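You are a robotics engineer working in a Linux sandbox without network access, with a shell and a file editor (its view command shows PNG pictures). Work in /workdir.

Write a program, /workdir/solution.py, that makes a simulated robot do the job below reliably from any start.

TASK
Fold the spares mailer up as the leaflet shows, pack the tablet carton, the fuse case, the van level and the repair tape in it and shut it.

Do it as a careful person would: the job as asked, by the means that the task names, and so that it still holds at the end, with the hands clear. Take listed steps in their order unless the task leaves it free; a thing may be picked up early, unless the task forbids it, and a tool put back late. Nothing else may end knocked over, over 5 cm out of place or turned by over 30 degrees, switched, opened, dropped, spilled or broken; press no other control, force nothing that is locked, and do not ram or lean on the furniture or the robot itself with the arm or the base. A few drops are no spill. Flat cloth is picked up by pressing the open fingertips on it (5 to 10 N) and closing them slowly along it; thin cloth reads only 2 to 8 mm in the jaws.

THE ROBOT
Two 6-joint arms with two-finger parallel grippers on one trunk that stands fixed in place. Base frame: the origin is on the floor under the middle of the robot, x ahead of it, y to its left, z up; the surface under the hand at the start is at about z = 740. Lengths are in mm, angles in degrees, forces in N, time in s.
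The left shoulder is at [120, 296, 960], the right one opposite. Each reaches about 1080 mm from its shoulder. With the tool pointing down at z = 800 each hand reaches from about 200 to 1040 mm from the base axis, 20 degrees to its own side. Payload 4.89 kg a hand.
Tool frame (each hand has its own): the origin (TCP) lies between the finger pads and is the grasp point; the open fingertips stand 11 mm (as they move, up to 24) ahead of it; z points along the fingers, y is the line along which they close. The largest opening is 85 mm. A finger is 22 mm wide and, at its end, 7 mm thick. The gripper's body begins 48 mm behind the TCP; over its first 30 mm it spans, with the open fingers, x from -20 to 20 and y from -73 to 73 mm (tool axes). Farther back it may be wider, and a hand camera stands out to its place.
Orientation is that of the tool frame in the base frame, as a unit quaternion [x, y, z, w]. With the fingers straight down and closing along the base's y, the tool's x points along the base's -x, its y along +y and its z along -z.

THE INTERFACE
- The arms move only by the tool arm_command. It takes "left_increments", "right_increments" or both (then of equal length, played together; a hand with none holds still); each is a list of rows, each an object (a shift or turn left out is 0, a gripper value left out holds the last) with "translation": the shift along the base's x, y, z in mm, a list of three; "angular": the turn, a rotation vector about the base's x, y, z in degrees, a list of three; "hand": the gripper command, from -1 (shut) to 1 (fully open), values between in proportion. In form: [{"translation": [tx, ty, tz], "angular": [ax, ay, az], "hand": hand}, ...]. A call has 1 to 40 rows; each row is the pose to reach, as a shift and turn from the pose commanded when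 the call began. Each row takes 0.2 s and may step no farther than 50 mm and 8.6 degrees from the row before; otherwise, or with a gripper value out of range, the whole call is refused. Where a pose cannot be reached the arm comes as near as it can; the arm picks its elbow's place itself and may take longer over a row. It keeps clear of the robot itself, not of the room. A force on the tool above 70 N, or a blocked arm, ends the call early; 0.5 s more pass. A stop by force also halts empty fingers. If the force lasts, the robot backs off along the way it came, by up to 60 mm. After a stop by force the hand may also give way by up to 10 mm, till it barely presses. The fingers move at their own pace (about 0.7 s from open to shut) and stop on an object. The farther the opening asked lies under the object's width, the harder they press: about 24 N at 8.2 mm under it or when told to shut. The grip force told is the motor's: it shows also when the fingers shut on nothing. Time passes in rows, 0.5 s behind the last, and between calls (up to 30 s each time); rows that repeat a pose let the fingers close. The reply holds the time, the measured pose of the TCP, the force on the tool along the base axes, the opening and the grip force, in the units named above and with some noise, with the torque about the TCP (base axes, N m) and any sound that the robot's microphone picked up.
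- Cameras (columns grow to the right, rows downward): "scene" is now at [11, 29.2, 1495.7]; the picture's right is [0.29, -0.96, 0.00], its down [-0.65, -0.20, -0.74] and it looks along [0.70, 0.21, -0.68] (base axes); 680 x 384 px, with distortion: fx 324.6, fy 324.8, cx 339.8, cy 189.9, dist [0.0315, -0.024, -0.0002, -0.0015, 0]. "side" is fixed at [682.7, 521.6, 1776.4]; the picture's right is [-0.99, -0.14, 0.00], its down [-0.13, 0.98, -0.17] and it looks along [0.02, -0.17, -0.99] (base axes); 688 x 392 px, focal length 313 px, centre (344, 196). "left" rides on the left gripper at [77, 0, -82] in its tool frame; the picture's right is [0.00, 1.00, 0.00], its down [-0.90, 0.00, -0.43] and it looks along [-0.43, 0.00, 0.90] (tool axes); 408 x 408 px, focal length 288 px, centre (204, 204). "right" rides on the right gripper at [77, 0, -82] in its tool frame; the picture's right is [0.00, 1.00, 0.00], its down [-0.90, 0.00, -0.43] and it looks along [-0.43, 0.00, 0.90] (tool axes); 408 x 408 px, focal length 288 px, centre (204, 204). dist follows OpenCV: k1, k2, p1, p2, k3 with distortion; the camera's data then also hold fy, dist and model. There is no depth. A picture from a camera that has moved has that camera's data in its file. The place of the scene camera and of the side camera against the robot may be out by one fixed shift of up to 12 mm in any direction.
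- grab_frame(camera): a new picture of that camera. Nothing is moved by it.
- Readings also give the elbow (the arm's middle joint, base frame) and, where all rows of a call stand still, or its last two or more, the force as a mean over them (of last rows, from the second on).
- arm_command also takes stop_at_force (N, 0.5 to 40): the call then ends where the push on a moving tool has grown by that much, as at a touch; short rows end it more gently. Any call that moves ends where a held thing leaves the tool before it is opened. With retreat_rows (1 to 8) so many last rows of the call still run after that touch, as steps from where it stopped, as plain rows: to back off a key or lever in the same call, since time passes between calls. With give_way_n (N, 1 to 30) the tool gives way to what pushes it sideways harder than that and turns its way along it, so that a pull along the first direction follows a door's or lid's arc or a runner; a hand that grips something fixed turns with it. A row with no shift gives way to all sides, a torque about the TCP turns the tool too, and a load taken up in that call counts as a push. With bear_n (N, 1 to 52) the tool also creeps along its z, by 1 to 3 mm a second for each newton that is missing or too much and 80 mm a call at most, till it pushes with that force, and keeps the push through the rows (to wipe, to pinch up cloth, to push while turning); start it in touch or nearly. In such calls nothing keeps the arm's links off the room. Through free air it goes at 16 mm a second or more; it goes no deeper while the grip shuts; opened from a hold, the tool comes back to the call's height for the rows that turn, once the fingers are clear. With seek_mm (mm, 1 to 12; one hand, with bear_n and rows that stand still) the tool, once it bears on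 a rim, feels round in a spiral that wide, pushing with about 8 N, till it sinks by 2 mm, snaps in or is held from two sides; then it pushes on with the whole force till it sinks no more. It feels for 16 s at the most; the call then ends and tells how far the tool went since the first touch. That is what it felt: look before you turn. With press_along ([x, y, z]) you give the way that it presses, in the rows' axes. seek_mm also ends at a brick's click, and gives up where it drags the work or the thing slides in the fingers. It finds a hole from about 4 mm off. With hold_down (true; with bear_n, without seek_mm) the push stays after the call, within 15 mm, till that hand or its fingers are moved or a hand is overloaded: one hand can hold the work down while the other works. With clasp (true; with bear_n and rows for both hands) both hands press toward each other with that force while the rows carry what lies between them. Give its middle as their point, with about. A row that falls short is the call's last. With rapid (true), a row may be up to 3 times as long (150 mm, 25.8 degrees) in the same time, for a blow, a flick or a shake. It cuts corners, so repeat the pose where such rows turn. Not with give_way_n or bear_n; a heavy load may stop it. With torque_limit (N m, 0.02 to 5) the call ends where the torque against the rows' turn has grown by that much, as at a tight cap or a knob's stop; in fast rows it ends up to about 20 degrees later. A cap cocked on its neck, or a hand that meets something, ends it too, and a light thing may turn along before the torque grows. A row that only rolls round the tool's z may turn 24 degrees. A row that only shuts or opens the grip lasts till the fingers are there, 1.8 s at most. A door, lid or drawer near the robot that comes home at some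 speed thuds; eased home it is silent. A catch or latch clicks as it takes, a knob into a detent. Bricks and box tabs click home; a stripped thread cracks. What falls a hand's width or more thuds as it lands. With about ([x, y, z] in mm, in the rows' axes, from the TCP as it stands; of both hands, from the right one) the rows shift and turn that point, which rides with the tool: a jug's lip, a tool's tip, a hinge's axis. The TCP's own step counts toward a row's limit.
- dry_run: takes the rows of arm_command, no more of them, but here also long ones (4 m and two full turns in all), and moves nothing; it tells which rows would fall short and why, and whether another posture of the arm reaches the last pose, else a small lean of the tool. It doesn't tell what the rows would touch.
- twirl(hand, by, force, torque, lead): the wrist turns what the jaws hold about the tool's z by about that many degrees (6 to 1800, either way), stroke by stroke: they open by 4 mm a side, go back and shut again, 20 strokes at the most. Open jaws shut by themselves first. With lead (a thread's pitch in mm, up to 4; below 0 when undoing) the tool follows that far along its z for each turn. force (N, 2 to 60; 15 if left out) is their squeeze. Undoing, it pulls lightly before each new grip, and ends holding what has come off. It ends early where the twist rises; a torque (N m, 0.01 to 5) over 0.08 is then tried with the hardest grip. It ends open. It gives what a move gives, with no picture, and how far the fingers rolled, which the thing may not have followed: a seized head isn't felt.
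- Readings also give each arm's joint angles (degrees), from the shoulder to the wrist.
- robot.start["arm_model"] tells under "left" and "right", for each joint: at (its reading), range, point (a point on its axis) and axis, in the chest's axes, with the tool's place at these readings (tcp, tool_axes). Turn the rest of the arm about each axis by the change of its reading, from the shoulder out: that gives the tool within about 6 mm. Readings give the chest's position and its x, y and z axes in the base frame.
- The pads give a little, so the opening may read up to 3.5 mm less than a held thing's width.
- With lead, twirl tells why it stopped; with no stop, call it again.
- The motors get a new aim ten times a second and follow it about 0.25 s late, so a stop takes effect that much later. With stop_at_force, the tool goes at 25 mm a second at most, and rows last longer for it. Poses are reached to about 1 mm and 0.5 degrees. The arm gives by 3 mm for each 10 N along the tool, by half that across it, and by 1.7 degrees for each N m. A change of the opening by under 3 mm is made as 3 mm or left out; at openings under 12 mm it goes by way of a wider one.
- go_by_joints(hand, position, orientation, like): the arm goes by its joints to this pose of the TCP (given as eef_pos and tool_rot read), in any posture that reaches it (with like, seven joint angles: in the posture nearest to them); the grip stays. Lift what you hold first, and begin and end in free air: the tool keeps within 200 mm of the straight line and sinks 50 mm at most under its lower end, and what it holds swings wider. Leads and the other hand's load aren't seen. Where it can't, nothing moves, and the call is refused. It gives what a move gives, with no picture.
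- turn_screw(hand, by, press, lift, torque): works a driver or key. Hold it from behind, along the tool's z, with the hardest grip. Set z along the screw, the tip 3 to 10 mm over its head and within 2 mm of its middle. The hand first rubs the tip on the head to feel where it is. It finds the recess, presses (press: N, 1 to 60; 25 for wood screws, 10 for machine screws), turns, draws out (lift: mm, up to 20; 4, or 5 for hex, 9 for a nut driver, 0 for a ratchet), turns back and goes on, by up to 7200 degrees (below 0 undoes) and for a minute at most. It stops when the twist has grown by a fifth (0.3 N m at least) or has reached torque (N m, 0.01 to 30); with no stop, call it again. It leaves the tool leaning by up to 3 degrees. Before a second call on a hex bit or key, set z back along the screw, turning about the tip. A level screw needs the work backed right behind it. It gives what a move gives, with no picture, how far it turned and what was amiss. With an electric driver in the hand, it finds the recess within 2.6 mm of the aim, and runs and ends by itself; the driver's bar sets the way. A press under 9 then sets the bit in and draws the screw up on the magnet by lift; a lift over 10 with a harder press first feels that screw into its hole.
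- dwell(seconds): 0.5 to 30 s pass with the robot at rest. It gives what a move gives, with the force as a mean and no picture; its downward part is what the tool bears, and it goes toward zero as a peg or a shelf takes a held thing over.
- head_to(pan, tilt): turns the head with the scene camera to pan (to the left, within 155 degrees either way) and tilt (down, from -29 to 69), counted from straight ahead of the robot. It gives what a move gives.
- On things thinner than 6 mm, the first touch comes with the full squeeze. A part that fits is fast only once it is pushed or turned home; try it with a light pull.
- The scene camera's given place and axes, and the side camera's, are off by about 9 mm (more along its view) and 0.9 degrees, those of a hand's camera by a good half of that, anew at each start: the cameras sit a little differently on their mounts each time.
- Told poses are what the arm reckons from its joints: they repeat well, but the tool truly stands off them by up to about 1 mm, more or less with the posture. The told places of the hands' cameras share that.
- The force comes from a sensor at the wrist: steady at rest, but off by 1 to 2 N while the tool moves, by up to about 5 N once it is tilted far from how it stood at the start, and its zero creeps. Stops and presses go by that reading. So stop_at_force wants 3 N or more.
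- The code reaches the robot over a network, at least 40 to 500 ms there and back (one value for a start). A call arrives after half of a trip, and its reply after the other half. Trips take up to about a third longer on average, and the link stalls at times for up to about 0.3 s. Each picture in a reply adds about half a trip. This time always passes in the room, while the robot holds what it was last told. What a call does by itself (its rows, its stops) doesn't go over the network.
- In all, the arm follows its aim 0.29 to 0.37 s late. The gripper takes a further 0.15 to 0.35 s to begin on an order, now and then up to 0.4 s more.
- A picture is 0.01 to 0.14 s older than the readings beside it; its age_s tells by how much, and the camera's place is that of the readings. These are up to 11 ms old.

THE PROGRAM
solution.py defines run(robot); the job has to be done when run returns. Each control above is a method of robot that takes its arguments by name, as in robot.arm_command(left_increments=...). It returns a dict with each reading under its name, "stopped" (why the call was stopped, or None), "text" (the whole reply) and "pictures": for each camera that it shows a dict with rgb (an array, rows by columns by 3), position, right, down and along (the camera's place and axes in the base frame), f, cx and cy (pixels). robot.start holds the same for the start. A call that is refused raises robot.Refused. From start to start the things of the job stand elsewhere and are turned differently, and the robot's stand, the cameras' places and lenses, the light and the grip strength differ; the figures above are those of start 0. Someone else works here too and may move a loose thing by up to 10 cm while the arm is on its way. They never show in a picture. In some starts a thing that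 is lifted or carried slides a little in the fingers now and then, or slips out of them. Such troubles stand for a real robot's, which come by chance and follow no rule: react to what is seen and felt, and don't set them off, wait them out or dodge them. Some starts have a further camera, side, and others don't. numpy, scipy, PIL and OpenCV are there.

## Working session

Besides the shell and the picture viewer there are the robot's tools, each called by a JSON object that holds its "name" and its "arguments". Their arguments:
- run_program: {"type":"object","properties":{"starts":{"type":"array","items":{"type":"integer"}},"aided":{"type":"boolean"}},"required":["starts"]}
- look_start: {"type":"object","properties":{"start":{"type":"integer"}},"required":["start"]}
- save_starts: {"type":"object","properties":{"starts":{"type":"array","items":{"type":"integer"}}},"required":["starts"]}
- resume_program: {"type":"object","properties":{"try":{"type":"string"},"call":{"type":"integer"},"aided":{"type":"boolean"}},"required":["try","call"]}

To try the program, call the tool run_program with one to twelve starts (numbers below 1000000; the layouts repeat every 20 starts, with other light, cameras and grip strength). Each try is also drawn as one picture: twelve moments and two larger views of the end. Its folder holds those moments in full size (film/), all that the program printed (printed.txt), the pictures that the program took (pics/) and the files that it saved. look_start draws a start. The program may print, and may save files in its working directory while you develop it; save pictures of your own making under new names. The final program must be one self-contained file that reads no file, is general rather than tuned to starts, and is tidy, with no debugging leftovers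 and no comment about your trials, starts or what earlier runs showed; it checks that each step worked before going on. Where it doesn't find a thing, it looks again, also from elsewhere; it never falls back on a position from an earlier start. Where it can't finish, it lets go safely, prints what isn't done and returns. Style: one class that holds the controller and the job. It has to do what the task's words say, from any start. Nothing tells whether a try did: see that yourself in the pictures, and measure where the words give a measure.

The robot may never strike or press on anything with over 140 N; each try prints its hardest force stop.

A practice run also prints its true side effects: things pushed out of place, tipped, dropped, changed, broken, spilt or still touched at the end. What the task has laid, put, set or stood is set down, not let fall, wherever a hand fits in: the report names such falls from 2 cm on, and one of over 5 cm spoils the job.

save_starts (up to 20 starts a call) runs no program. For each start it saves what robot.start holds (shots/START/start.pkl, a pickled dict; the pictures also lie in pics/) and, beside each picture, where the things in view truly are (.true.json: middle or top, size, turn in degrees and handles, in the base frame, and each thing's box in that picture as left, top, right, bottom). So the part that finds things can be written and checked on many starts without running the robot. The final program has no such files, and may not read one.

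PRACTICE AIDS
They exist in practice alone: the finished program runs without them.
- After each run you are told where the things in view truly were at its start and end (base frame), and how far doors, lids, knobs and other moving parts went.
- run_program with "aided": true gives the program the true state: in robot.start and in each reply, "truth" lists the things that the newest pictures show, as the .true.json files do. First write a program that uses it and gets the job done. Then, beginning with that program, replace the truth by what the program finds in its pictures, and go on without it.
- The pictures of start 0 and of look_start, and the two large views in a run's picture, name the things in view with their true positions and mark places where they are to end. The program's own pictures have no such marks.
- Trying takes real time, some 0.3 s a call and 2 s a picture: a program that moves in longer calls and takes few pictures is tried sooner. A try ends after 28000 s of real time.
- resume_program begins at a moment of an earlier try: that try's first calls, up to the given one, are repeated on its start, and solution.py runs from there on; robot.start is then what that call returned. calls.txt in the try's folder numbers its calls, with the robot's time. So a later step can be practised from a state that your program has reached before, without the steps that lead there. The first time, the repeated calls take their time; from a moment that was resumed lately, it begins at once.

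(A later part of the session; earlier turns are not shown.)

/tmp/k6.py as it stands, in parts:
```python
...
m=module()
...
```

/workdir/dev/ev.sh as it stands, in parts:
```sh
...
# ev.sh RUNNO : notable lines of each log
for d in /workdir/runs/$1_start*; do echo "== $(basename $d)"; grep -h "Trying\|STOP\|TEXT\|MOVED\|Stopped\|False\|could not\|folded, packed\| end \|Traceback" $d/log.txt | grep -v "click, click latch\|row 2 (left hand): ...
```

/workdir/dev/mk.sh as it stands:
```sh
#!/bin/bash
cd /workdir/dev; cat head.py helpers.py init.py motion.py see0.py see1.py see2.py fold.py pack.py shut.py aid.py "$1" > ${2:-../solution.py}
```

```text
truly, at the start (base frame, mm): spares mailer middle [755.0, 407.0, 741.0], turned -130.0 degrees; tablet carton middle [1003.0, 648.0, 749.0], turned 34.0 degrees; spares mailer inside top [758.0, 405.0, 743.0], turned -130.0 degrees; fuse case middle [1089.0, 455.0, 749.0], turned 41.0 degrees; van level middle [657.0, 154.0, 748.0], turned 85.0 degrees; repair tape middle [651.0, 17.0, 749.0], turned -153.0 degrees; spares mailer right front ear middle [613.0, 371.0, 741.0], turned to -0.0 degrees (shut 90.0, open 0.0); spares mailer front wall middle [690.0, 463.0, 741.0], turned to 0.0 degrees (shut 90.0, open 0.0); spares mailer right outer wall middle [672.0, 310.0, 741.0], turned to -0.0 degrees (shut 90.0, open 0.0); spares mailer right wall top middle [651.0, 286.0, 741.0], turned to 0.0 degrees (shut 90.0, open 0.0); spares mailer right inner wall middle [631.0, 261.0, 741.0], turned to 0.0 degrees (shut 90.0, open 0.0); spares mailer left front ear middle [768.0, 553.0, 741.0], turned to -0.0 degrees (shut 90.0, open 0.0); spares mailer right back ear middle [741.0, 262.0, 741.0], turned to 0.0 degrees (shut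 90.0, open 0.0); spares mailer left outer wall middle [837.0, 505.0, 741.0], turned to -0.0 degrees (shut 90.0, open 0.0); spares mailer back wall middle [820.0, 352.0, 741.0], turned to -0.0 degrees (shut 90.0, open 0.0); spares mailer right lid wing middle [814.0, 215.0, 741.0], turned to 0.0 degrees (shut 90.0, open 0.0)
truly, at the end (base frame, mm): spares mailer middle [453.0, 60.0, 741.0], turned -90.0 degrees; tablet carton middle [460.0, 92.0, 752.0], turned 0.0 degrees; spares mailer inside top [457.0, 60.0, 743.0], turned -90.0 degrees; fuse case middle [462.0, 28.0, 752.0], turned 0.0 degrees; van level middle [462.0, 92.0, 770.0], turned 0.0 degrees; repair tape middle [460.0, 27.0, 770.0], turned 169.0 degrees; spares mailer right wall top middle [454.0, -35.0, 800.0], turned to 82.4 degrees (shut 90.0, open 0.0); spares mailer right outer wall middle [454.0, -38.0, 771.0], turned to 89.6 degrees (shut 90.0, open 0.0); spares mailer right front ear middle [422.0, -35.0, 769.0], turned to 89.5 degrees (shut 90.0, open 0.0); spares mailer right inner wall middle [454.0, -31.0, 772.0], turned to 96.8 degrees (shut 90.0, open 0.0); spares mailer right lid wing middle [454.0, -27.0, 776.0], turned to 90.7 degrees (shut 90.0, open 0.0); spares mailer right back ear middle [485.0, -35.0, 769.0], turned to 89.5 degrees (shut 90.0, open 0.0)
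truly, parts that move: spares mailer right front ear turns from 90 (shut) to 0 (open) degrees: -0 at the start, -7.6 to 160.8 on the way, 89.5 at the end; spares mailer front wall turns from 90 (shut) to 0 (open) degrees: 0 at the start, 0 to 140 on the way, 89.3 at the end; spares mailer right outer wall turns from 90 (shut) to 0 (open) degrees: -0 at the start, -0 to 90.3 on the way, 89.6 at the end; spares mailer right wall top turns from 90 (shut) to 0 (open) degrees: 0 at the start, 0 to 92.1 on the way, 82.4 at the end; spares mailer right inner wall turns from 90 (shut) to 0 (open) degrees: 0 at the start, 0 to 110.1 on the way, 96.8 at the end; spares mailer left front ear turns from 90 (shut) to 0 (open) degrees: -0 at the start, -7.6 to 159.4 on the way, 89.5 at the end; spares mailer right back ear turns from 90 (shut) to 0 (open) degrees: 0 at the start, 0 to 161.9 on the way, 89.5 at the end; spares mailer left outer wall turns from 90 (shut) to 0 (open) degrees: -0 at the start, -0 to 90 on the way, 89.5 at the end
The mailer is folded, packed and shut.

start 222: the program ran to its end; ended at 803 s after 407 calls; force stops 0; side effects: none; picture: runs/059_start222/film.png
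truly, at the start (base frame, mm): spares mailer middle [722.0, 390.0, 741.0], turned -141.0 degrees; tablet carton middle [1099.0, 363.0, 749.0], turned -91.0 degrees; spares mailer inside top [725.0, 387.0, 743.0], turned -141.0 degrees; fuse case middle [1061.0, 462.0, 749.0], turned 27.0 degrees; van level middle [583.0, 65.0, 748.0], turned 17.0 degrees; repair tape middle [775.0, 46.0, 749.0], turned -178.0 degrees; spares mailer right front ear middle [576.0, 379.0, 741.0], turned to -0.0 degrees (shut 90.0, open 0.0); spares mailer right lid wing middle [746.0, 189.0, 741.0], turned to 0.0 degrees (shut 90.0, open 0.0); spares mailer front wall middle [668.0, 456.0, 741.0], turned to 0.0 degrees (shut 90.0, open 0.0); spares mailer right outer wall middle [623.0, 309.0, 741.0], turned to -0.0 degrees (shut 90.0, open 0.0); spares mailer right wall top middle [598.0, 288.0, 741.0], turned to 0.0 degrees (shut 90.0, open 0.0); spares mailer right inner wall middle [574.0, 268.0, 741.0], turned to 0.0 degrees (shut 90.0, open 0.0); spares mailer right back ear middle [683.0, 249.0, 741.0], turned to 0.0 degrees (shut 90.0, open 0.0); spares mailer tuck flap middle [880.0, 197.0, 741.0], turned to -0.0 degrees (shut 90.0, open 0.0); spares mailer left front ear middle [761.0, 531.0, 741.0], turned to -0.0 degrees (shut 90.0, open 0.0); spares mailer lid middle [829.0, 259.0, 741.0], turned to -0.0 degrees (shut 90.0, open 0.0)
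truly, at the end (base frame, mm): spares mailer middle [508.0, 21.0, 741.0], turned -90.0 degrees; tablet carton middle [515.0, 53.0, 752.0], turned 180.0 degrees; spares mailer inside top [512.0, 21.0, 743.0], turned -90.0 degrees; fuse case middle [517.0, -11.0, 752.0], turned 0.0 degrees; van level middle [515.0, 55.0, 770.0], turned 0.0 degrees; repair tape middle [516.0, -10.0, 770.0], turned 148.0 degrees; spares mailer right wall top middle [508.0, -75.0, 800.0], turned to 81.2 degrees (shut 90.0, open 0.0); spares mailer right front ear middle [476.0, -74.0, 770.0], turned to 89.5 degrees (shut 90.0, open 0.0); spares mailer right outer wall middle [508.0, -78.0, 771.0], turned to 89.6 degrees (shut 90.0, open 0.0); spares mailer right inner wall middle [508.0, -71.0, 772.0], turned to 98.0 degrees (shut 90.0, open 0.0); spares mailer right lid wing middle [508.0, -66.0, 776.0], turned to 90.8 degrees (shut 90.0, open 0.0); spares mailer right back ear middle [539.0, -75.0, 769.0], turned to 89.5 degrees (shut 90.0, open 0.0); spares mailer lid middle [508.0, 21.0, 797.0], turned to 91.2 degrees (shut 90.0, open 0.0)
truly, parts that move: spares mailer right front ear turns from 90 (shut) to 0 (open) degrees: -0 at the start, -6.7 to 163.7 on the way, 89.5 at the end; spares mailer right lid wing turns from 90 (shut) to 0 (open) degrees: 0 at the start, 0 to 157.6 on the way, 90.8 at the end; spares mailer front wall turns from 90 (shut) to 0 (open) degrees: 0 at the start, 0 to 139.4 on the way, 89.2 at the end; spares mailer right outer wall turns from 90 (shut) to 0 (open) degrees: -0 at the start, -0 to 90.3 on the way, 89.6 at the end; spares mailer right wall top turns from 90 (shut) to 0 (open) degrees: 0 at the start, 0 to 93.2 on the way, 81.2 at the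 end; spares mailer right inner wall turns from 90 (shut) to 0 (open) degrees: 0 at the start, 0 to 110 on the way, 98 at the end; spares mailer right back ear turns from 90 (shut) to 0 (open) degrees: 0 at the start, 0 to 160.6 on the way, 89.5 at the end; spares mailer tuck flap turns from 90 (shut) to 0 (open) degrees: -0 at the start, -0 to 132 on the way, 88.4 at the end
The mailer is folded, packed and shut.

start 223: the program ran to its end; ended at 888 s after 403 calls; force stops 0; side effects: none; picture: runs/059_start223/film.png
truly, at the start (base frame, mm): spares mailer middle [722.0, 257.0, 741.0], turned -96.0 degrees; tablet carton middle [1092.0, 431.0, 749.0], turned -130.0 degrees; spares mailer inside top [726.0, 257.0, 743.0], turned -96.0 degrees; fuse case middle [918.0, 428.0, 749.0], turned -116.0 degrees; van level middle [601.0, 60.0, 748.0], turned -62.0 degrees; repair tape middle [793.0, 46.0, 749.0], turned 62.0 degrees; spares mailer right inner wall middle [701.0, 67.0, 741.0], turned to 0.0 degrees (shut 90.0, open 0.0); spares mailer right wall top middle [705.0, 99.0, 741.0], turned to 0.0 degrees (shut 90.0, open 0.0); spares mailer right outer wall middle [708.0, 131.0, 741.0], turned to -0.0 degrees (shut 90.0, open 0.0); spares mailer right front ear middle [625.0, 147.0, 741.0], turned to -0.0 degrees (shut 90.0, open 0.0); spares mailer right back ear middle [793.0, 129.0, 741.0], turned to 0.0 degrees (shut 90.0, open 0.0); spares mailer left front ear middle [651.0, 386.0, 741.0], turned to -0.0 degrees (shut 90.0, open 0.0); spares mailer right lid wing middle [880.0, 132.0, 741.0], turned to 0.0 degrees (shut 90.0, open 0.0); spares mailer front wall middle [637.0, 266.0, 741.0], turned to 0.0 degrees (shut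 90.0, open 0.0); spares mailer left outer wall middle [735.0, 384.0, 741.0], turned to -0.0 degrees (shut 90.0, open 0.0); spares mailer left wall top middle [739.0, 416.0, 741.0], turned to 0.0 degrees (shut 90.0, open 0.0)
truly, at the end (base frame, mm): spares mailer middle [488.0, 63.0, 741.0], turned -90.0 degrees; tablet carton middle [491.0, 96.0, 752.0], turned -180.0 degrees; spares mailer inside top [492.0, 63.0, 743.0], turned -90.0 degrees; fuse case middle [495.0, 32.0, 752.0], turned -179.0 degrees; van level middle [496.0, 97.0, 770.0], turned 0.0 degrees; repair tape middle [494.0, 30.0, 770.0], turned 25.0 degrees; spares mailer right wall top middle [488.0, -32.0, 800.0], turned to 81.3 degrees (shut 90.0, open 0.0); spares mailer right front ear middle [456.0, -32.0, 769.0], turned to 89.5 degrees (shut 90.0, open 0.0); spares mailer right outer wall middle [488.0, -36.0, 771.0], turned to 89.6 degrees (shut 90.0, open 0.0); spares mailer right inner wall middle [488.0, -29.0, 772.0], turned to 97.9 degrees (shut 90.0, open 0.0); spares mailer right lid wing middle [489.0, -23.0, 776.0], turned to 92.6 degrees (shut 90.0, open 0.0); spares mailer right back ear middle [519.0, -32.0, 769.0], turned to 89.5 degrees (shut 90.0, open 0.0)
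truly, parts that move: spares mailer right inner wall turns from 90 (shut) to 0 (open) degrees: 0 at the start, 0 to 108.6 on the way, 97.9 at the end; spares mailer right wall top turns from 90 (shut) to 0 (open) degrees: 0 at the start, 0 to 91 on the way, 81.3 at the end; spares mailer right outer wall turns from 90 (shut) to 0 (open) degrees: -0 at the start, -0 to 90.3 on the way, 89.6 at the end; spares mailer right front ear turns from 90 (shut) to 0 (open) degrees: -0 at the start, -6.8 to 161.1 on the way, 89.5 at the end; spares mailer right back ear turns from 90 (shut) to 0 (open) degrees: 0 at the start, 0 to 160.9 on the way, 89.5 at the end; spares mailer left front ear turns from 90 (shut) to 0 (open) degrees: -0 at the start, -6.8 to 162.8 on the way, 89.5 at the end; spares mailer right lid wing turns from 90 (shut) to 0 (open) degrees: 0 at the start, -0.1 to 159.2 on the way, 92.6 at the end; spares mailer front wall turns from 90 (shut) to 0 (open) degrees: 0 at the start, 0 to 139.7 on the way, 89.3 at the end
The mailer is folded, packed and shut.
```

View /workdir/runs/059_start213/film.png

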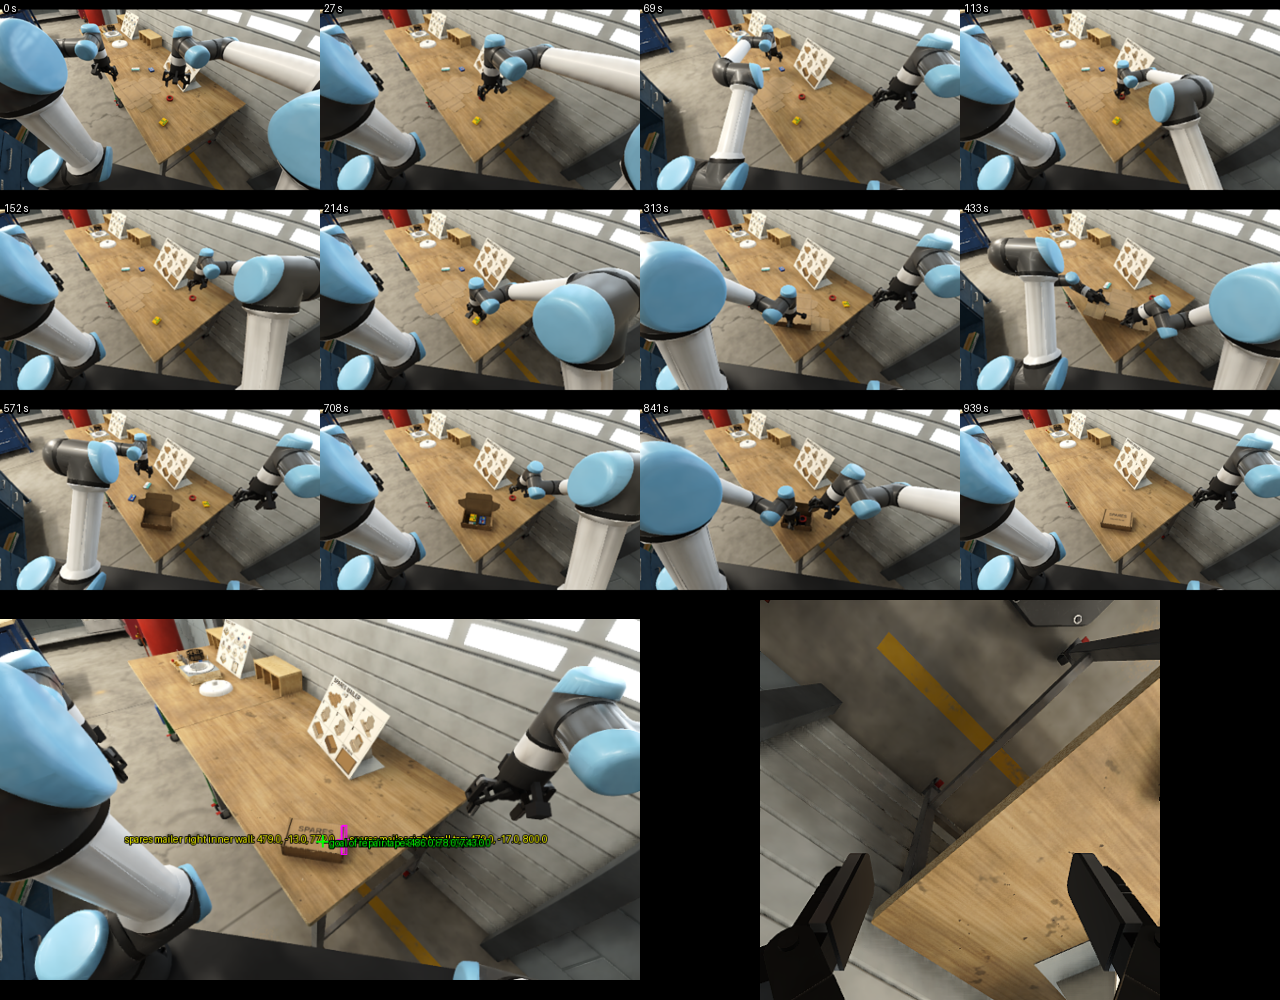

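```bash
cd /workdir; cp solution.py dev/solution_059.py; ls runs/059_start213 runs/059_start213/film; ls runs/059_start213/pics | grep png | tail -50 | tr '\n' ' '; cat runs/059_start213/printed.txt
```

```text
runs/059_start213:
calls.txt
film
film.png
pics
printed.txt
solution.py

runs/059_start213/film:
00_0s.png
01_27s.png
02_69s.png
03_113s.png
04_152s.png
05_214s.png
06_313s.png
07_433s.png
08_571s.png
09_708s.png
10_841s.png
11_939s.png
120_left.png 130_left.png 133_left.png 140_right.png 152_left.png 166_right.png 173_right.png 181_left.png 186_left.png 198_left.png 202_left.png 215_right.png 220_left.png 227_left.png 239_right.png 246_right.png 260_left.png 267_left.png 285_left.png 289_left.png 293_left.png 300_left.png 308_left.png 311_left.png 314_left.png 318_left.png 325_left.png 333_left.png 337_right.png 340_right.png 344_right.png 352_right.png 359_right.png 362_right.png 365_right.png 370_right.png 377_right.png 384_right.png 387_left.png 393_right.png 399_right.png 405_right.png 412_left.png 418_left.png 424_left.png 431_right.png 437_right.png 445_right.png 458_right.png 462_right.png Trying again: something is in the way of the repair tape.
The mailer is folded, packed and shut.
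```

```bash
cd /workdir; cat > dev/ends.py <<'EOF'
import sys,glob,os
from PIL import Image,ImageDraw
ds=sorted(glob.glob(f'/workdir/runs/{sys.argv[1]}_*')); W=300
M=Image.new('RGB',(W*4,W*((len(ds)+3)//4)))
for i,d in enumerate(ds):
    f=sorted(glob.glob(d+'/pics/*_right.png'),key=lambda p:int(os.path.basename(p).split('_')[0]))[-2]
    im=Image.open(f).convert('RGB').resize((W,W)); ImageDraw.Draw(im).text((4,4),d.split('_')[-1],fill=(255,255,0)); M.paste(im,(i%4*W,i//4*W))
M.save('/tmp/ends.png')
EOF
python3 dev/ends.py 059
python3 - <<'EOF'
from PIL import Image
d='/workdir/runs/059_start213/pics/'
fs=['359_right','362_right','365_right','370_right','377_right','384_right','393_right','399_right']
M=Image.new('RGB',(408*4,816))
for i,f in enumerate(fs): M.paste(Image.open(d+f+'.png').convert('RGB'),(i%4*408,i//4*408))
M.save('/tmp/m.png')
EOF
```

```text
(no output)
```

View /tmp/ends.png

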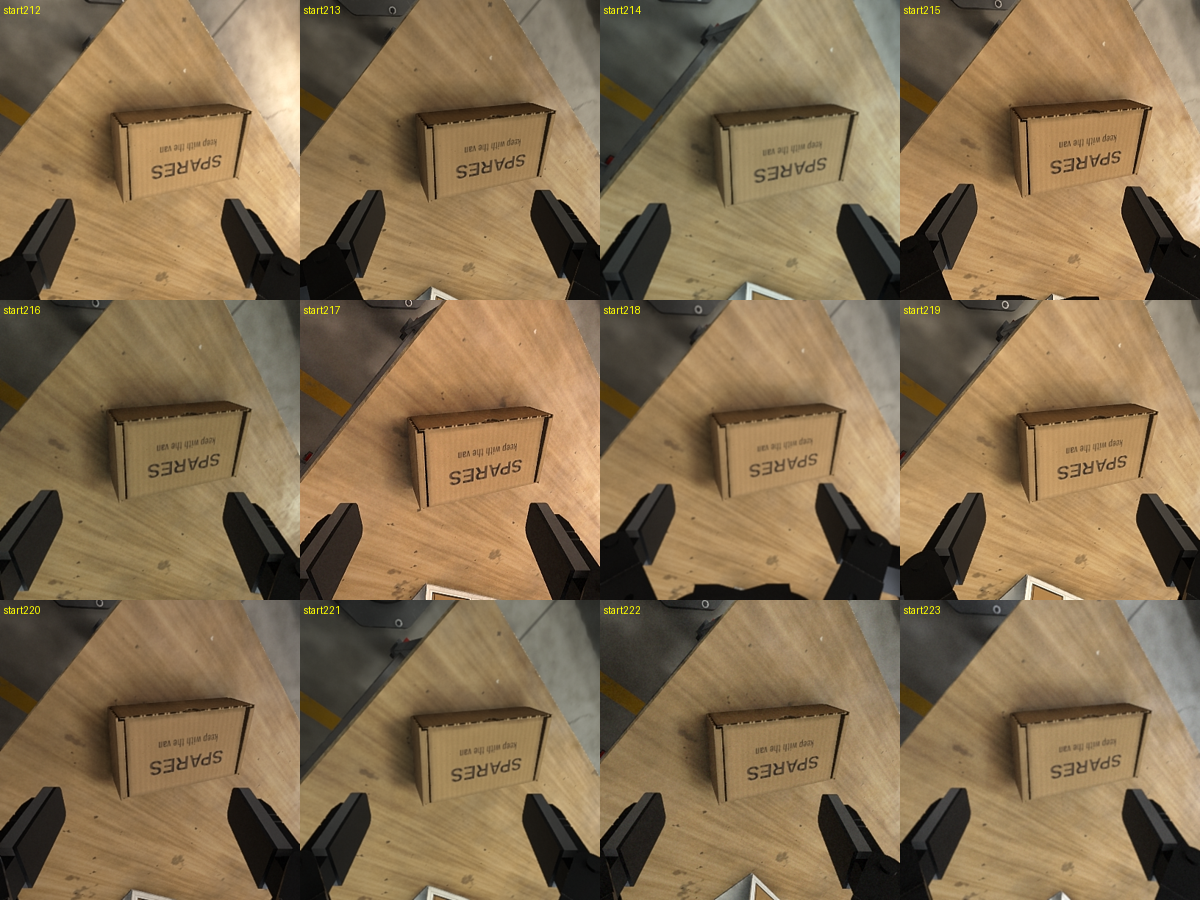

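View /tmp/m.png

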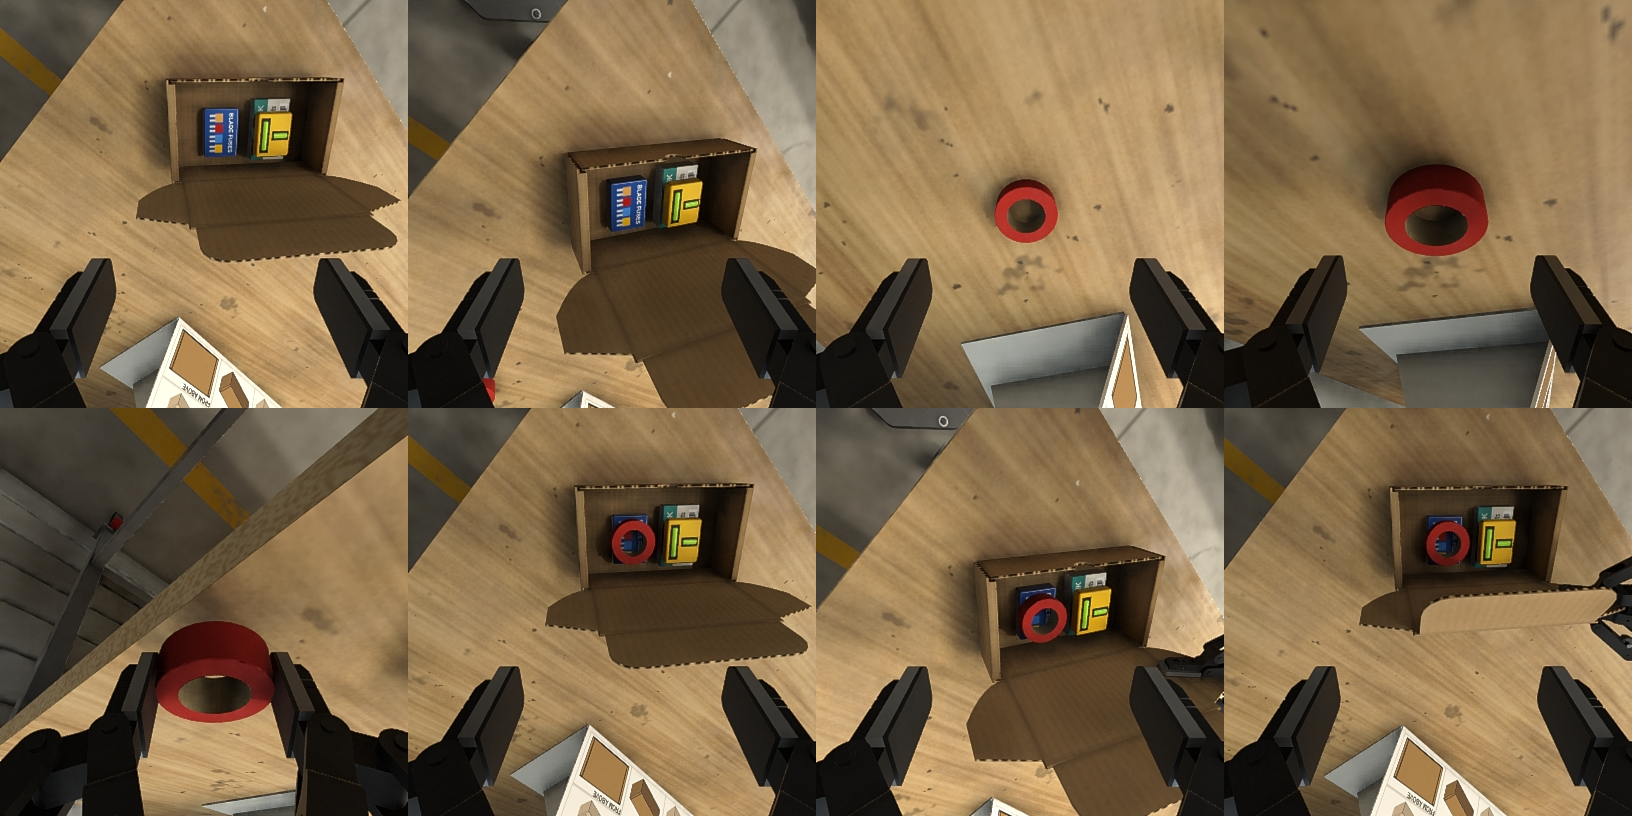

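```bash
cd /workdir; python3 - <<'EOF'
from PIL import Image
d='/workdir/runs/059_start213/pics/'
fs=['333_left','337_right','340_right','344_right','352_right','359_right']
M=Image.new('RGB',(408*3,816))
for i,f in enumerate(fs): M.paste(Image.open(d+f+'.png').convert('RGB'),(i%3*408,i//3*408))
M.save('/tmp/m.png')
EOF
sed -n 285,330p runs/059_start213/calls.txt | tr '\n' ';'; ls runs/059_start213/pics | grep png | sort -n | sed -n 50,80p | tr '\n' ' '
```

```text
285 648.1 s arm_command;286 648.4 s grab_frame;287 652.8 s arm_command;288 656.2 s arm_command;289 657.5 s arm_command;290 657.8 s grab_frame;291 662.3 s arm_command;292 663.6 s arm_command;293 664.0 s grab_frame;294 665.8 s arm_command;295 667.2 s arm_command;296 668.4 s arm_command;297 668.7 s grab_frame;298 671.4 s arm_command;299 673.2 s arm_command;300 674.8 s arm_command;301 677.0 s arm_command;302 679.4 s arm_command;303 680.6 s arm_command;304 681.0 s grab_frame;305 684.4 s arm_command;306 688.2 s arm_command;307 689.6 s arm_command;308 691.6 s arm_command;309 694.4 s arm_command;310 695.6 s arm_command;311 696.0 s grab_frame;312 699.0 s arm_command;313 700.2 s arm_command;314 700.6 s grab_frame;315 704.9 s arm_command;316 706.1 s arm_command;317 706.4 s grab_frame;318 708.2 s arm_command;319 709.6 s arm_command;320 710.8 s arm_command;321 711.1 s grab_frame;322 713.8 s arm_command;323 715.4 s arm_command;324 717.0 s arm_command;325 719.2 s arm_command;326 721.6 s arm_command;327 722.9 s arm_command;328 723.2 s grab_frame;329 726.3 s arm_command;330 730.1 s arm_command;300_left.png 308_left.png 311_left.png 314_left.png 318_left.png 325_left.png 333_left.png 337_right.png 340_right.png 344_right.png 352_right.png 359_right.png 362_right.png 365_right.png 370_right.png 377_right.png 384_right.png 387_left.png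 393_right.png 399_right.png 405_right.png 412_left.png 418_left.png 424_left.png 431_right.png 437_right.png 445_right.png 458_right.png 462_right.png 
```

View /tmp/m.png

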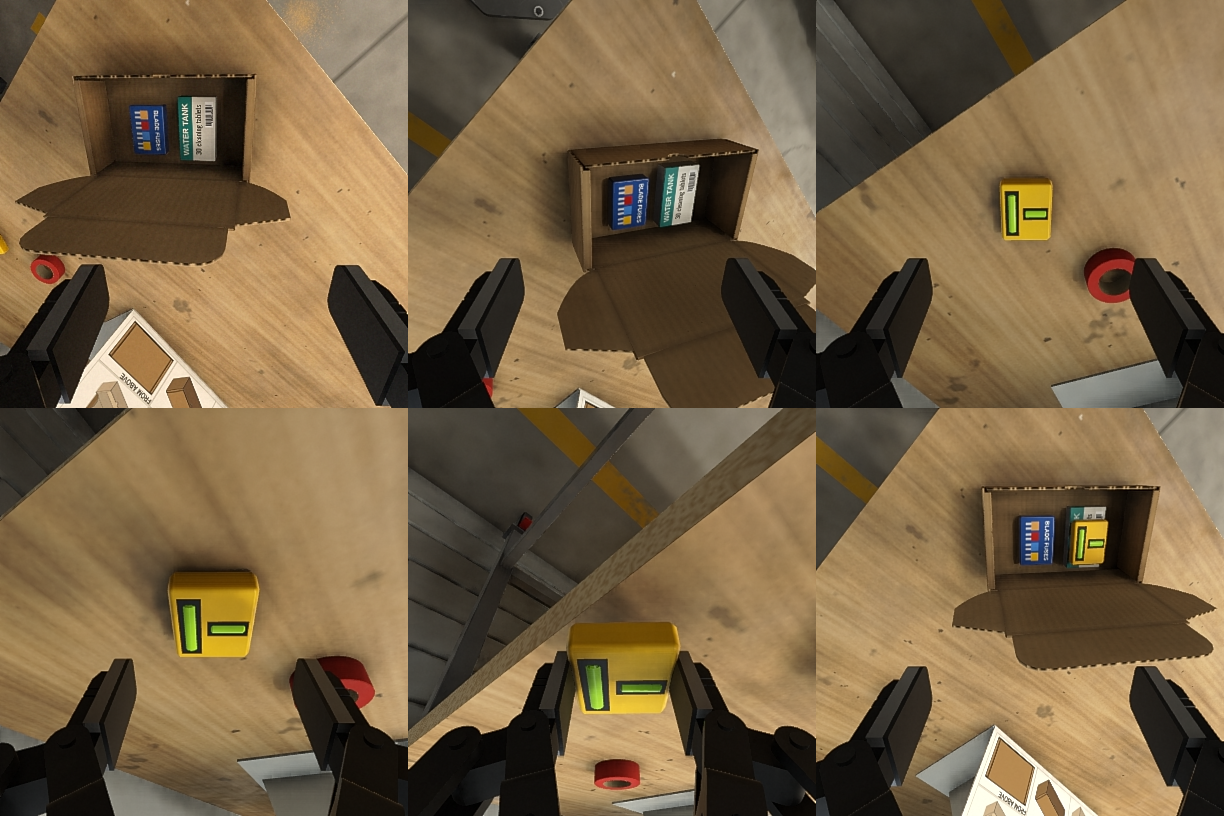

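```bash
cd /workdir; ls runs/059_start213/pics | grep png | sort -n | sed -n 14,40p | tr '\n' ' '; sed -n 48,92p runs/059_start213/calls.txt | tr '\n' ';' | sed 's/arm_command/a/g'; python3 - <<'EOF'
from PIL import Image,ImageDraw
import glob,os
d='/workdir/runs/059_start213/pics/'
fs=[f for f in sorted(glob.glob(d+'*.png')) if 55<=int(os.path.basename(f).split('_')[0])<=105][:8]
M=Image.new('RGB',(340*4,680))
for i,f in enumerate(fs):
    im=Image.open(f).convert('RGB').resize((340,340)); ImageDraw.Draw(im).text((3,3),os.path.basename(f),fill=(255,255,0)); M.paste(im,(i%4*340,i//4*340))
M.save('/tmp/m.png')
EOF
```

```text
038_left.png 044_left.png 047_left.png 051_left.png 055_left.png 059_scene.png 063_left.png 066_left.png 070_left.png 077_right.png 091_left.png 095_left.png 099_scene.png 102_right.png 107_right.png 120_left.png 130_left.png 133_left.png 140_right.png 152_left.png 166_right.png 173_right.png 181_left.png 186_left.png 198_left.png 202_left.png 215_right.png 48 86.1 s a;49 87.3 s a;50 87.7 s grab_frame;51 89.4 s a;52 90.6 s a;53 91.0 s grab_frame;54 94.8 s a;55 96.0 s a;56 96.3 s grab_frame;57 101.5 s a;58 105.7 s a;59 107.1 s a;60 108.3 s a;61 108.6 s grab_frame;62 111.4 s a;63 113.2 s a;64 114.8 s a;65 117.8 s a;66 119.7 s a;67 121.4 s a;68 123.0 s a;69 126.9 s a;70 131.4 s a;71 132.6 s a;72 133.0 s grab_frame;73 135.8 s a;74 136.9 s a;75 137.3 s grab_frame;76 141.7 s a;77 143.1 s head_to;78 143.4 s grab_frame;79 147.3 s a;80 148.6 s a;81 148.9 s grab_frame;82 151.5 s a;83 152.9 s a;84 154.2 s a;85 154.5 s grab_frame;86 157.2 s a;87 159.1 s a;88 160.7 s a;89 162.3 s a;90 164.9 s a;91 166.6 s a;92 168.6 s a;
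```

View /tmp/m.png

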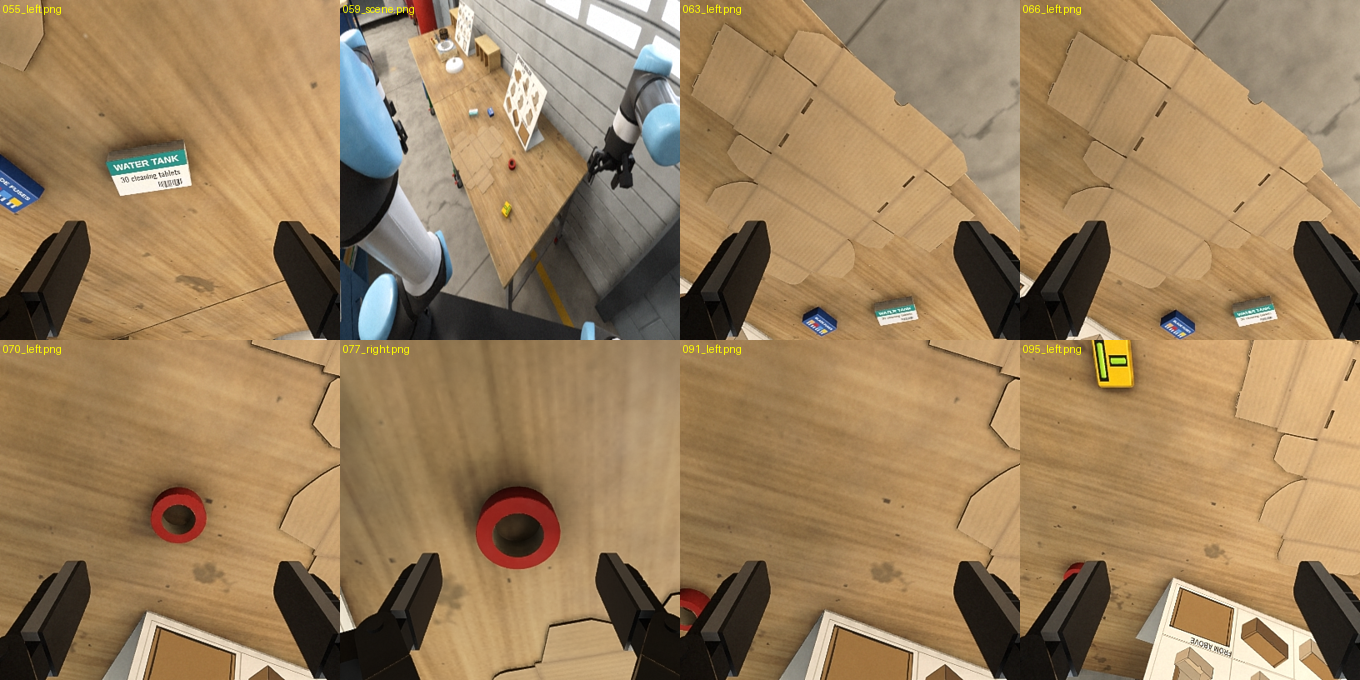

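```bash
cd /workdir/runs; echo "full runs:" $(grep -l "folded, packed\|Stopped" */log.txt */printed.txt 2>/dev/null | cut -d/ -f1 | sort -u | wc -l); grep -H "Trying again\|Stopped" 0[3-5]*/log.txt 059*/printed.txt | sed 's/\/log.txt//; s/Trying again: //' | cut -c1-150 | awk -F: '{k=$2; for(i=3;i<=NF;i++)k=k":"$i; a[k]=a[k]" "$1} END{for(k in a) print k " <-" a[k]}' | sed 's/_start/:/g' | cut -c1-330 | sort; grep -H "thud" */log.txt | cut -c1-190 | tail -30
```

```text
full runs: 69
Stopped: the left wall did not latch.  Not done: folding the mailer, packing it, shutting it. <- 034:131
Stopped: the lid will not stay shut.  Not done: shutting it. <- 044:147 052:200
Stopped: the right wall did not latch.  Not done: folding the mailer, packing it, shutting it. <- 034:127
Stopped: the tablet carton was not gripped.  Not done: folding the mailer, packing it, shutting it. <- 032:100
Stopped: there is no way to move the fuse case.  Not done: folding the mailer, packing it, shutting it. <- 032:114
Stopped: there is no way to move the repair tape.  Not done: folding the mailer, packing it, shutting it. <- 031:94
slip. <- 051:143 051:143
something is in the way of the repair tape. <- 059:213/printed.txt
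stopped in row 6 (right hand): the force on the tool passed its limit at 85 N (the readings are from after the stop); the commanded pose  <- 044:142
the fuse case is out of reach. <- 032:114
the fuse case slipped out. <- 044:151 052:204
the left back ear will not stay in. <- 034:131
the left hand has no hold on the back wall. <- 039:127
the left wall did not latch. <- 034:131 034:131
the lid will not stay shut. <- 044:147 044:147 044:147 052:200 052:200 052:200 052:203 052:203 052:207 052:209
the mailer is not to be seen. <- 039:127 039:127
the repair tape slipped out. <- 034:121 044:151
the right wall did not latch. <- 034:127 034:127 034:127
the tablet carton was not gripped. <- 032:100 032:100
the van level slipped out. <- 031:84 052:205
there is no way to move the fuse case. <- 032:114
there is no way to move the repair tape. <- 031:94 031:94 031:94 031:94 031:94 031:94 031:94 031:94 031:94 031:94 031:94
```

```bash
cd /workdir/runs; for d in 044_start151 052_start204 052_start205 034_start121 031_start84; do echo == $d; grep -B5 -A3 "slipped out" $d/log.txt | cut -c1-210; done
```

```text
== 044_start151
72 t114 sight rt True [-0.8 -1.4] -20
77 t124 sight rt True [-1.4 -0.9] -20
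80 t130 pick['repair tape', 'right']   | L [ 1. -0.  1.] 85.2 R [-0.  0. -0.] 49.9
   STOP 81 stopped in row 11 (right hand): the held thing left the tool; the commanded pose is now the measured one haul/set_aside
82 t134 set_down['repair tape', 'right', 20]   | L [ 1. -0. -0.] 85.2 R [-0.  0.  0.] 46.8
Trying again: the repair tape slipped out.
88 t146 sight rt True [ 0.  -0.7] -58
93 t156 sight rt True [-1.7 -0.7] 5
96 t161 pick['repair tape', 'right']   | L [0. 0. 0.] 85.2 R [ 0.  1. -1.] 49.3
--
154 t303 sight fc True [-1.9 -2. ] 0
158 t309 sight fc True [-2.8  0. ] 0
161 t314 pick['fuse case', 'left']   | L [-0.  1. -1.] 46.5 R [0. 0. 1.] 85.2
   STOP 162 stopped in row 13 (left hand): the held thing left the tool; the commanded pose is now the measured one haul/set_aside
163 t319 set_down['fuse case', 'left', 20]   | L [ 0.  0. -0.] 34.7 R [ 0. -0.  0.] 85.2
Trying again: the fuse case slipped out.
168 t326 sight fc False [237.2 289. ] -18
171 t329 sight fc False [237.2 289. ] -18
177 t340 sight fc True [-0.9 -1.8] 0
== 052_start204
139 t292 sight fc True [1059.7  198.9]
143 t297 sight fc True [1060.4  199.1]
146 t304 pick['fuse case', 'left']   | L [ 1. -1.  1.] 44.1 R [-0.  0.  0.] 84.7
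   STOP 147 stopped in row 15 (left hand): the held thing left the tool; the commanded pose is now the measured one haul/set_aside
148 t308 set_down['fuse case', 'left', 20]   | L [ 2. -0.  2.] 34.6 R [-0. -0. -0.] 84.7
Trying again: the fuse case slipped out.
153 t316 sight fc False [1060.4  199.1]
156 t319 sight fc False [1060.4  199.1]
162 t330 sight fc True [799.  -21.4]
== 052_start205
59 t92 sight vl True [543.  133.4]
64 t103 sight vl True [541.4 133.4]
67 t110 pick['van level', 'right']   | L [ 0. -0.  0.] 85.2 R [ 0. -0. -0.] 43.9
   STOP 68 stopped in row 13 (right hand): the held thing left the tool; the commanded pose is now the measured one haul/set_aside
69 t114 set_down['van level', 'right', 20]   | L [ 0. -0.  1.] 85.2 R [ 0. -0. -0.] 34.8
Trying again: the van level slipped out.
75 t126 sight vl False [541.4 133.4]
78 t129 sight vl False [541.4 133.4]
84 t140 sight vl True [ 739.6 -168.3]
== 034_start121
77 t156 sight rt True [1.  1.9] 63
80 t164 pick['repair tape', 'right']   | L [-1.  0. -0.] 85.2 R [ 0. -0. -1.] 49.2
   MOVED 80 van level [48. 38.  0.]
   STOP 81 stopped in row 8 (right hand): the held thing left the tool; the commanded pose is now the measured one haul/set_aside
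82 t168 set_down['repair tape', 'right', 20]   | L [-1.  1. -0.] 85.2 R [ 0.  0. -0.] 46.8
Trying again: the repair tape slipped out.
88 t182 sight rt True [-0.2  0.1] -13
93 t194 sight rt True [0.6 0.8] 32
96 t202 pick['repair tape', 'right']   | L [-0.  0.  0.] 85.2 R [ 1. -1. -1.] 48.8
== 031_start84
300 t599 sight vl True [ 0.6 -0.1] 0
303 t605 pick['van level', 'right']   | L [-0. -1. -1.] 84.8 R [ 1. -1. -0.] 43.9
   STOP 304 stopped in row 8 (right hand): the held thing left the tool; the commanded pose is now the measured one haul/stow
307 t612 hold vl seen [0. 0.] true [-120.3  108.7  -30.2]  | L [-0. -1. -1.] 84.8 R [0. 0. 1.] 34.8 0.0
308 t615 set_down['van level', 'right', 7]   | L [-0. -0. -1.] 84.8 R [ 0. -0.  0.] 34.8
Trying again: the van level slipped out.
313 t622 track r True 0.26 moved 0 off [0.2 1.7] -0.4 tilt 0 
316 t627 sight vl True [ 0.2 -0.2] -2
320 t633 sight vl True [ 0.8 -1. ] 0
```

```bash
cd /workdir/src; cat mk.sh; ./mk.sh; tail -3 ../solution.py; cat ../dev/ev.sh
```

```text
#!/bin/bash
# mk.sh [extra runner]  -> dev build in ../solution.py
cd /workdir/src; cat a_head.py b_motion.py c_see.py d_items.py e_fold.py f_shut.py dev.py $1 > ${2:-../solution.py}
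            super().survey(); pickle.dump(dict(corner=j.corner,edge=j.edge,inward=j.inward,depth=j.depth,fixtures=j.fixtures.data,workplace=j.workplace),open('survey.pkl','wb'))
    j=J(robot); j.run(); j.note('end','scene')

#!/bin/bash
# ev.sh RUNNO : notable lines of each log
for d in /workdir/runs/$1_start*; do echo "== $(basename $d)"; grep -h "Trying\|STOP\|TEXT\|MOVED\|Stopped\|False\|could not\|folded, packed\| end \|Traceback" $d/log.txt | grep -v "click, click latch\|row 2 (left hand): the held thing left the tool.*rub/twist" | sed 's/; the commanded pose is now the measured one//' | cut -c1-170; done
```

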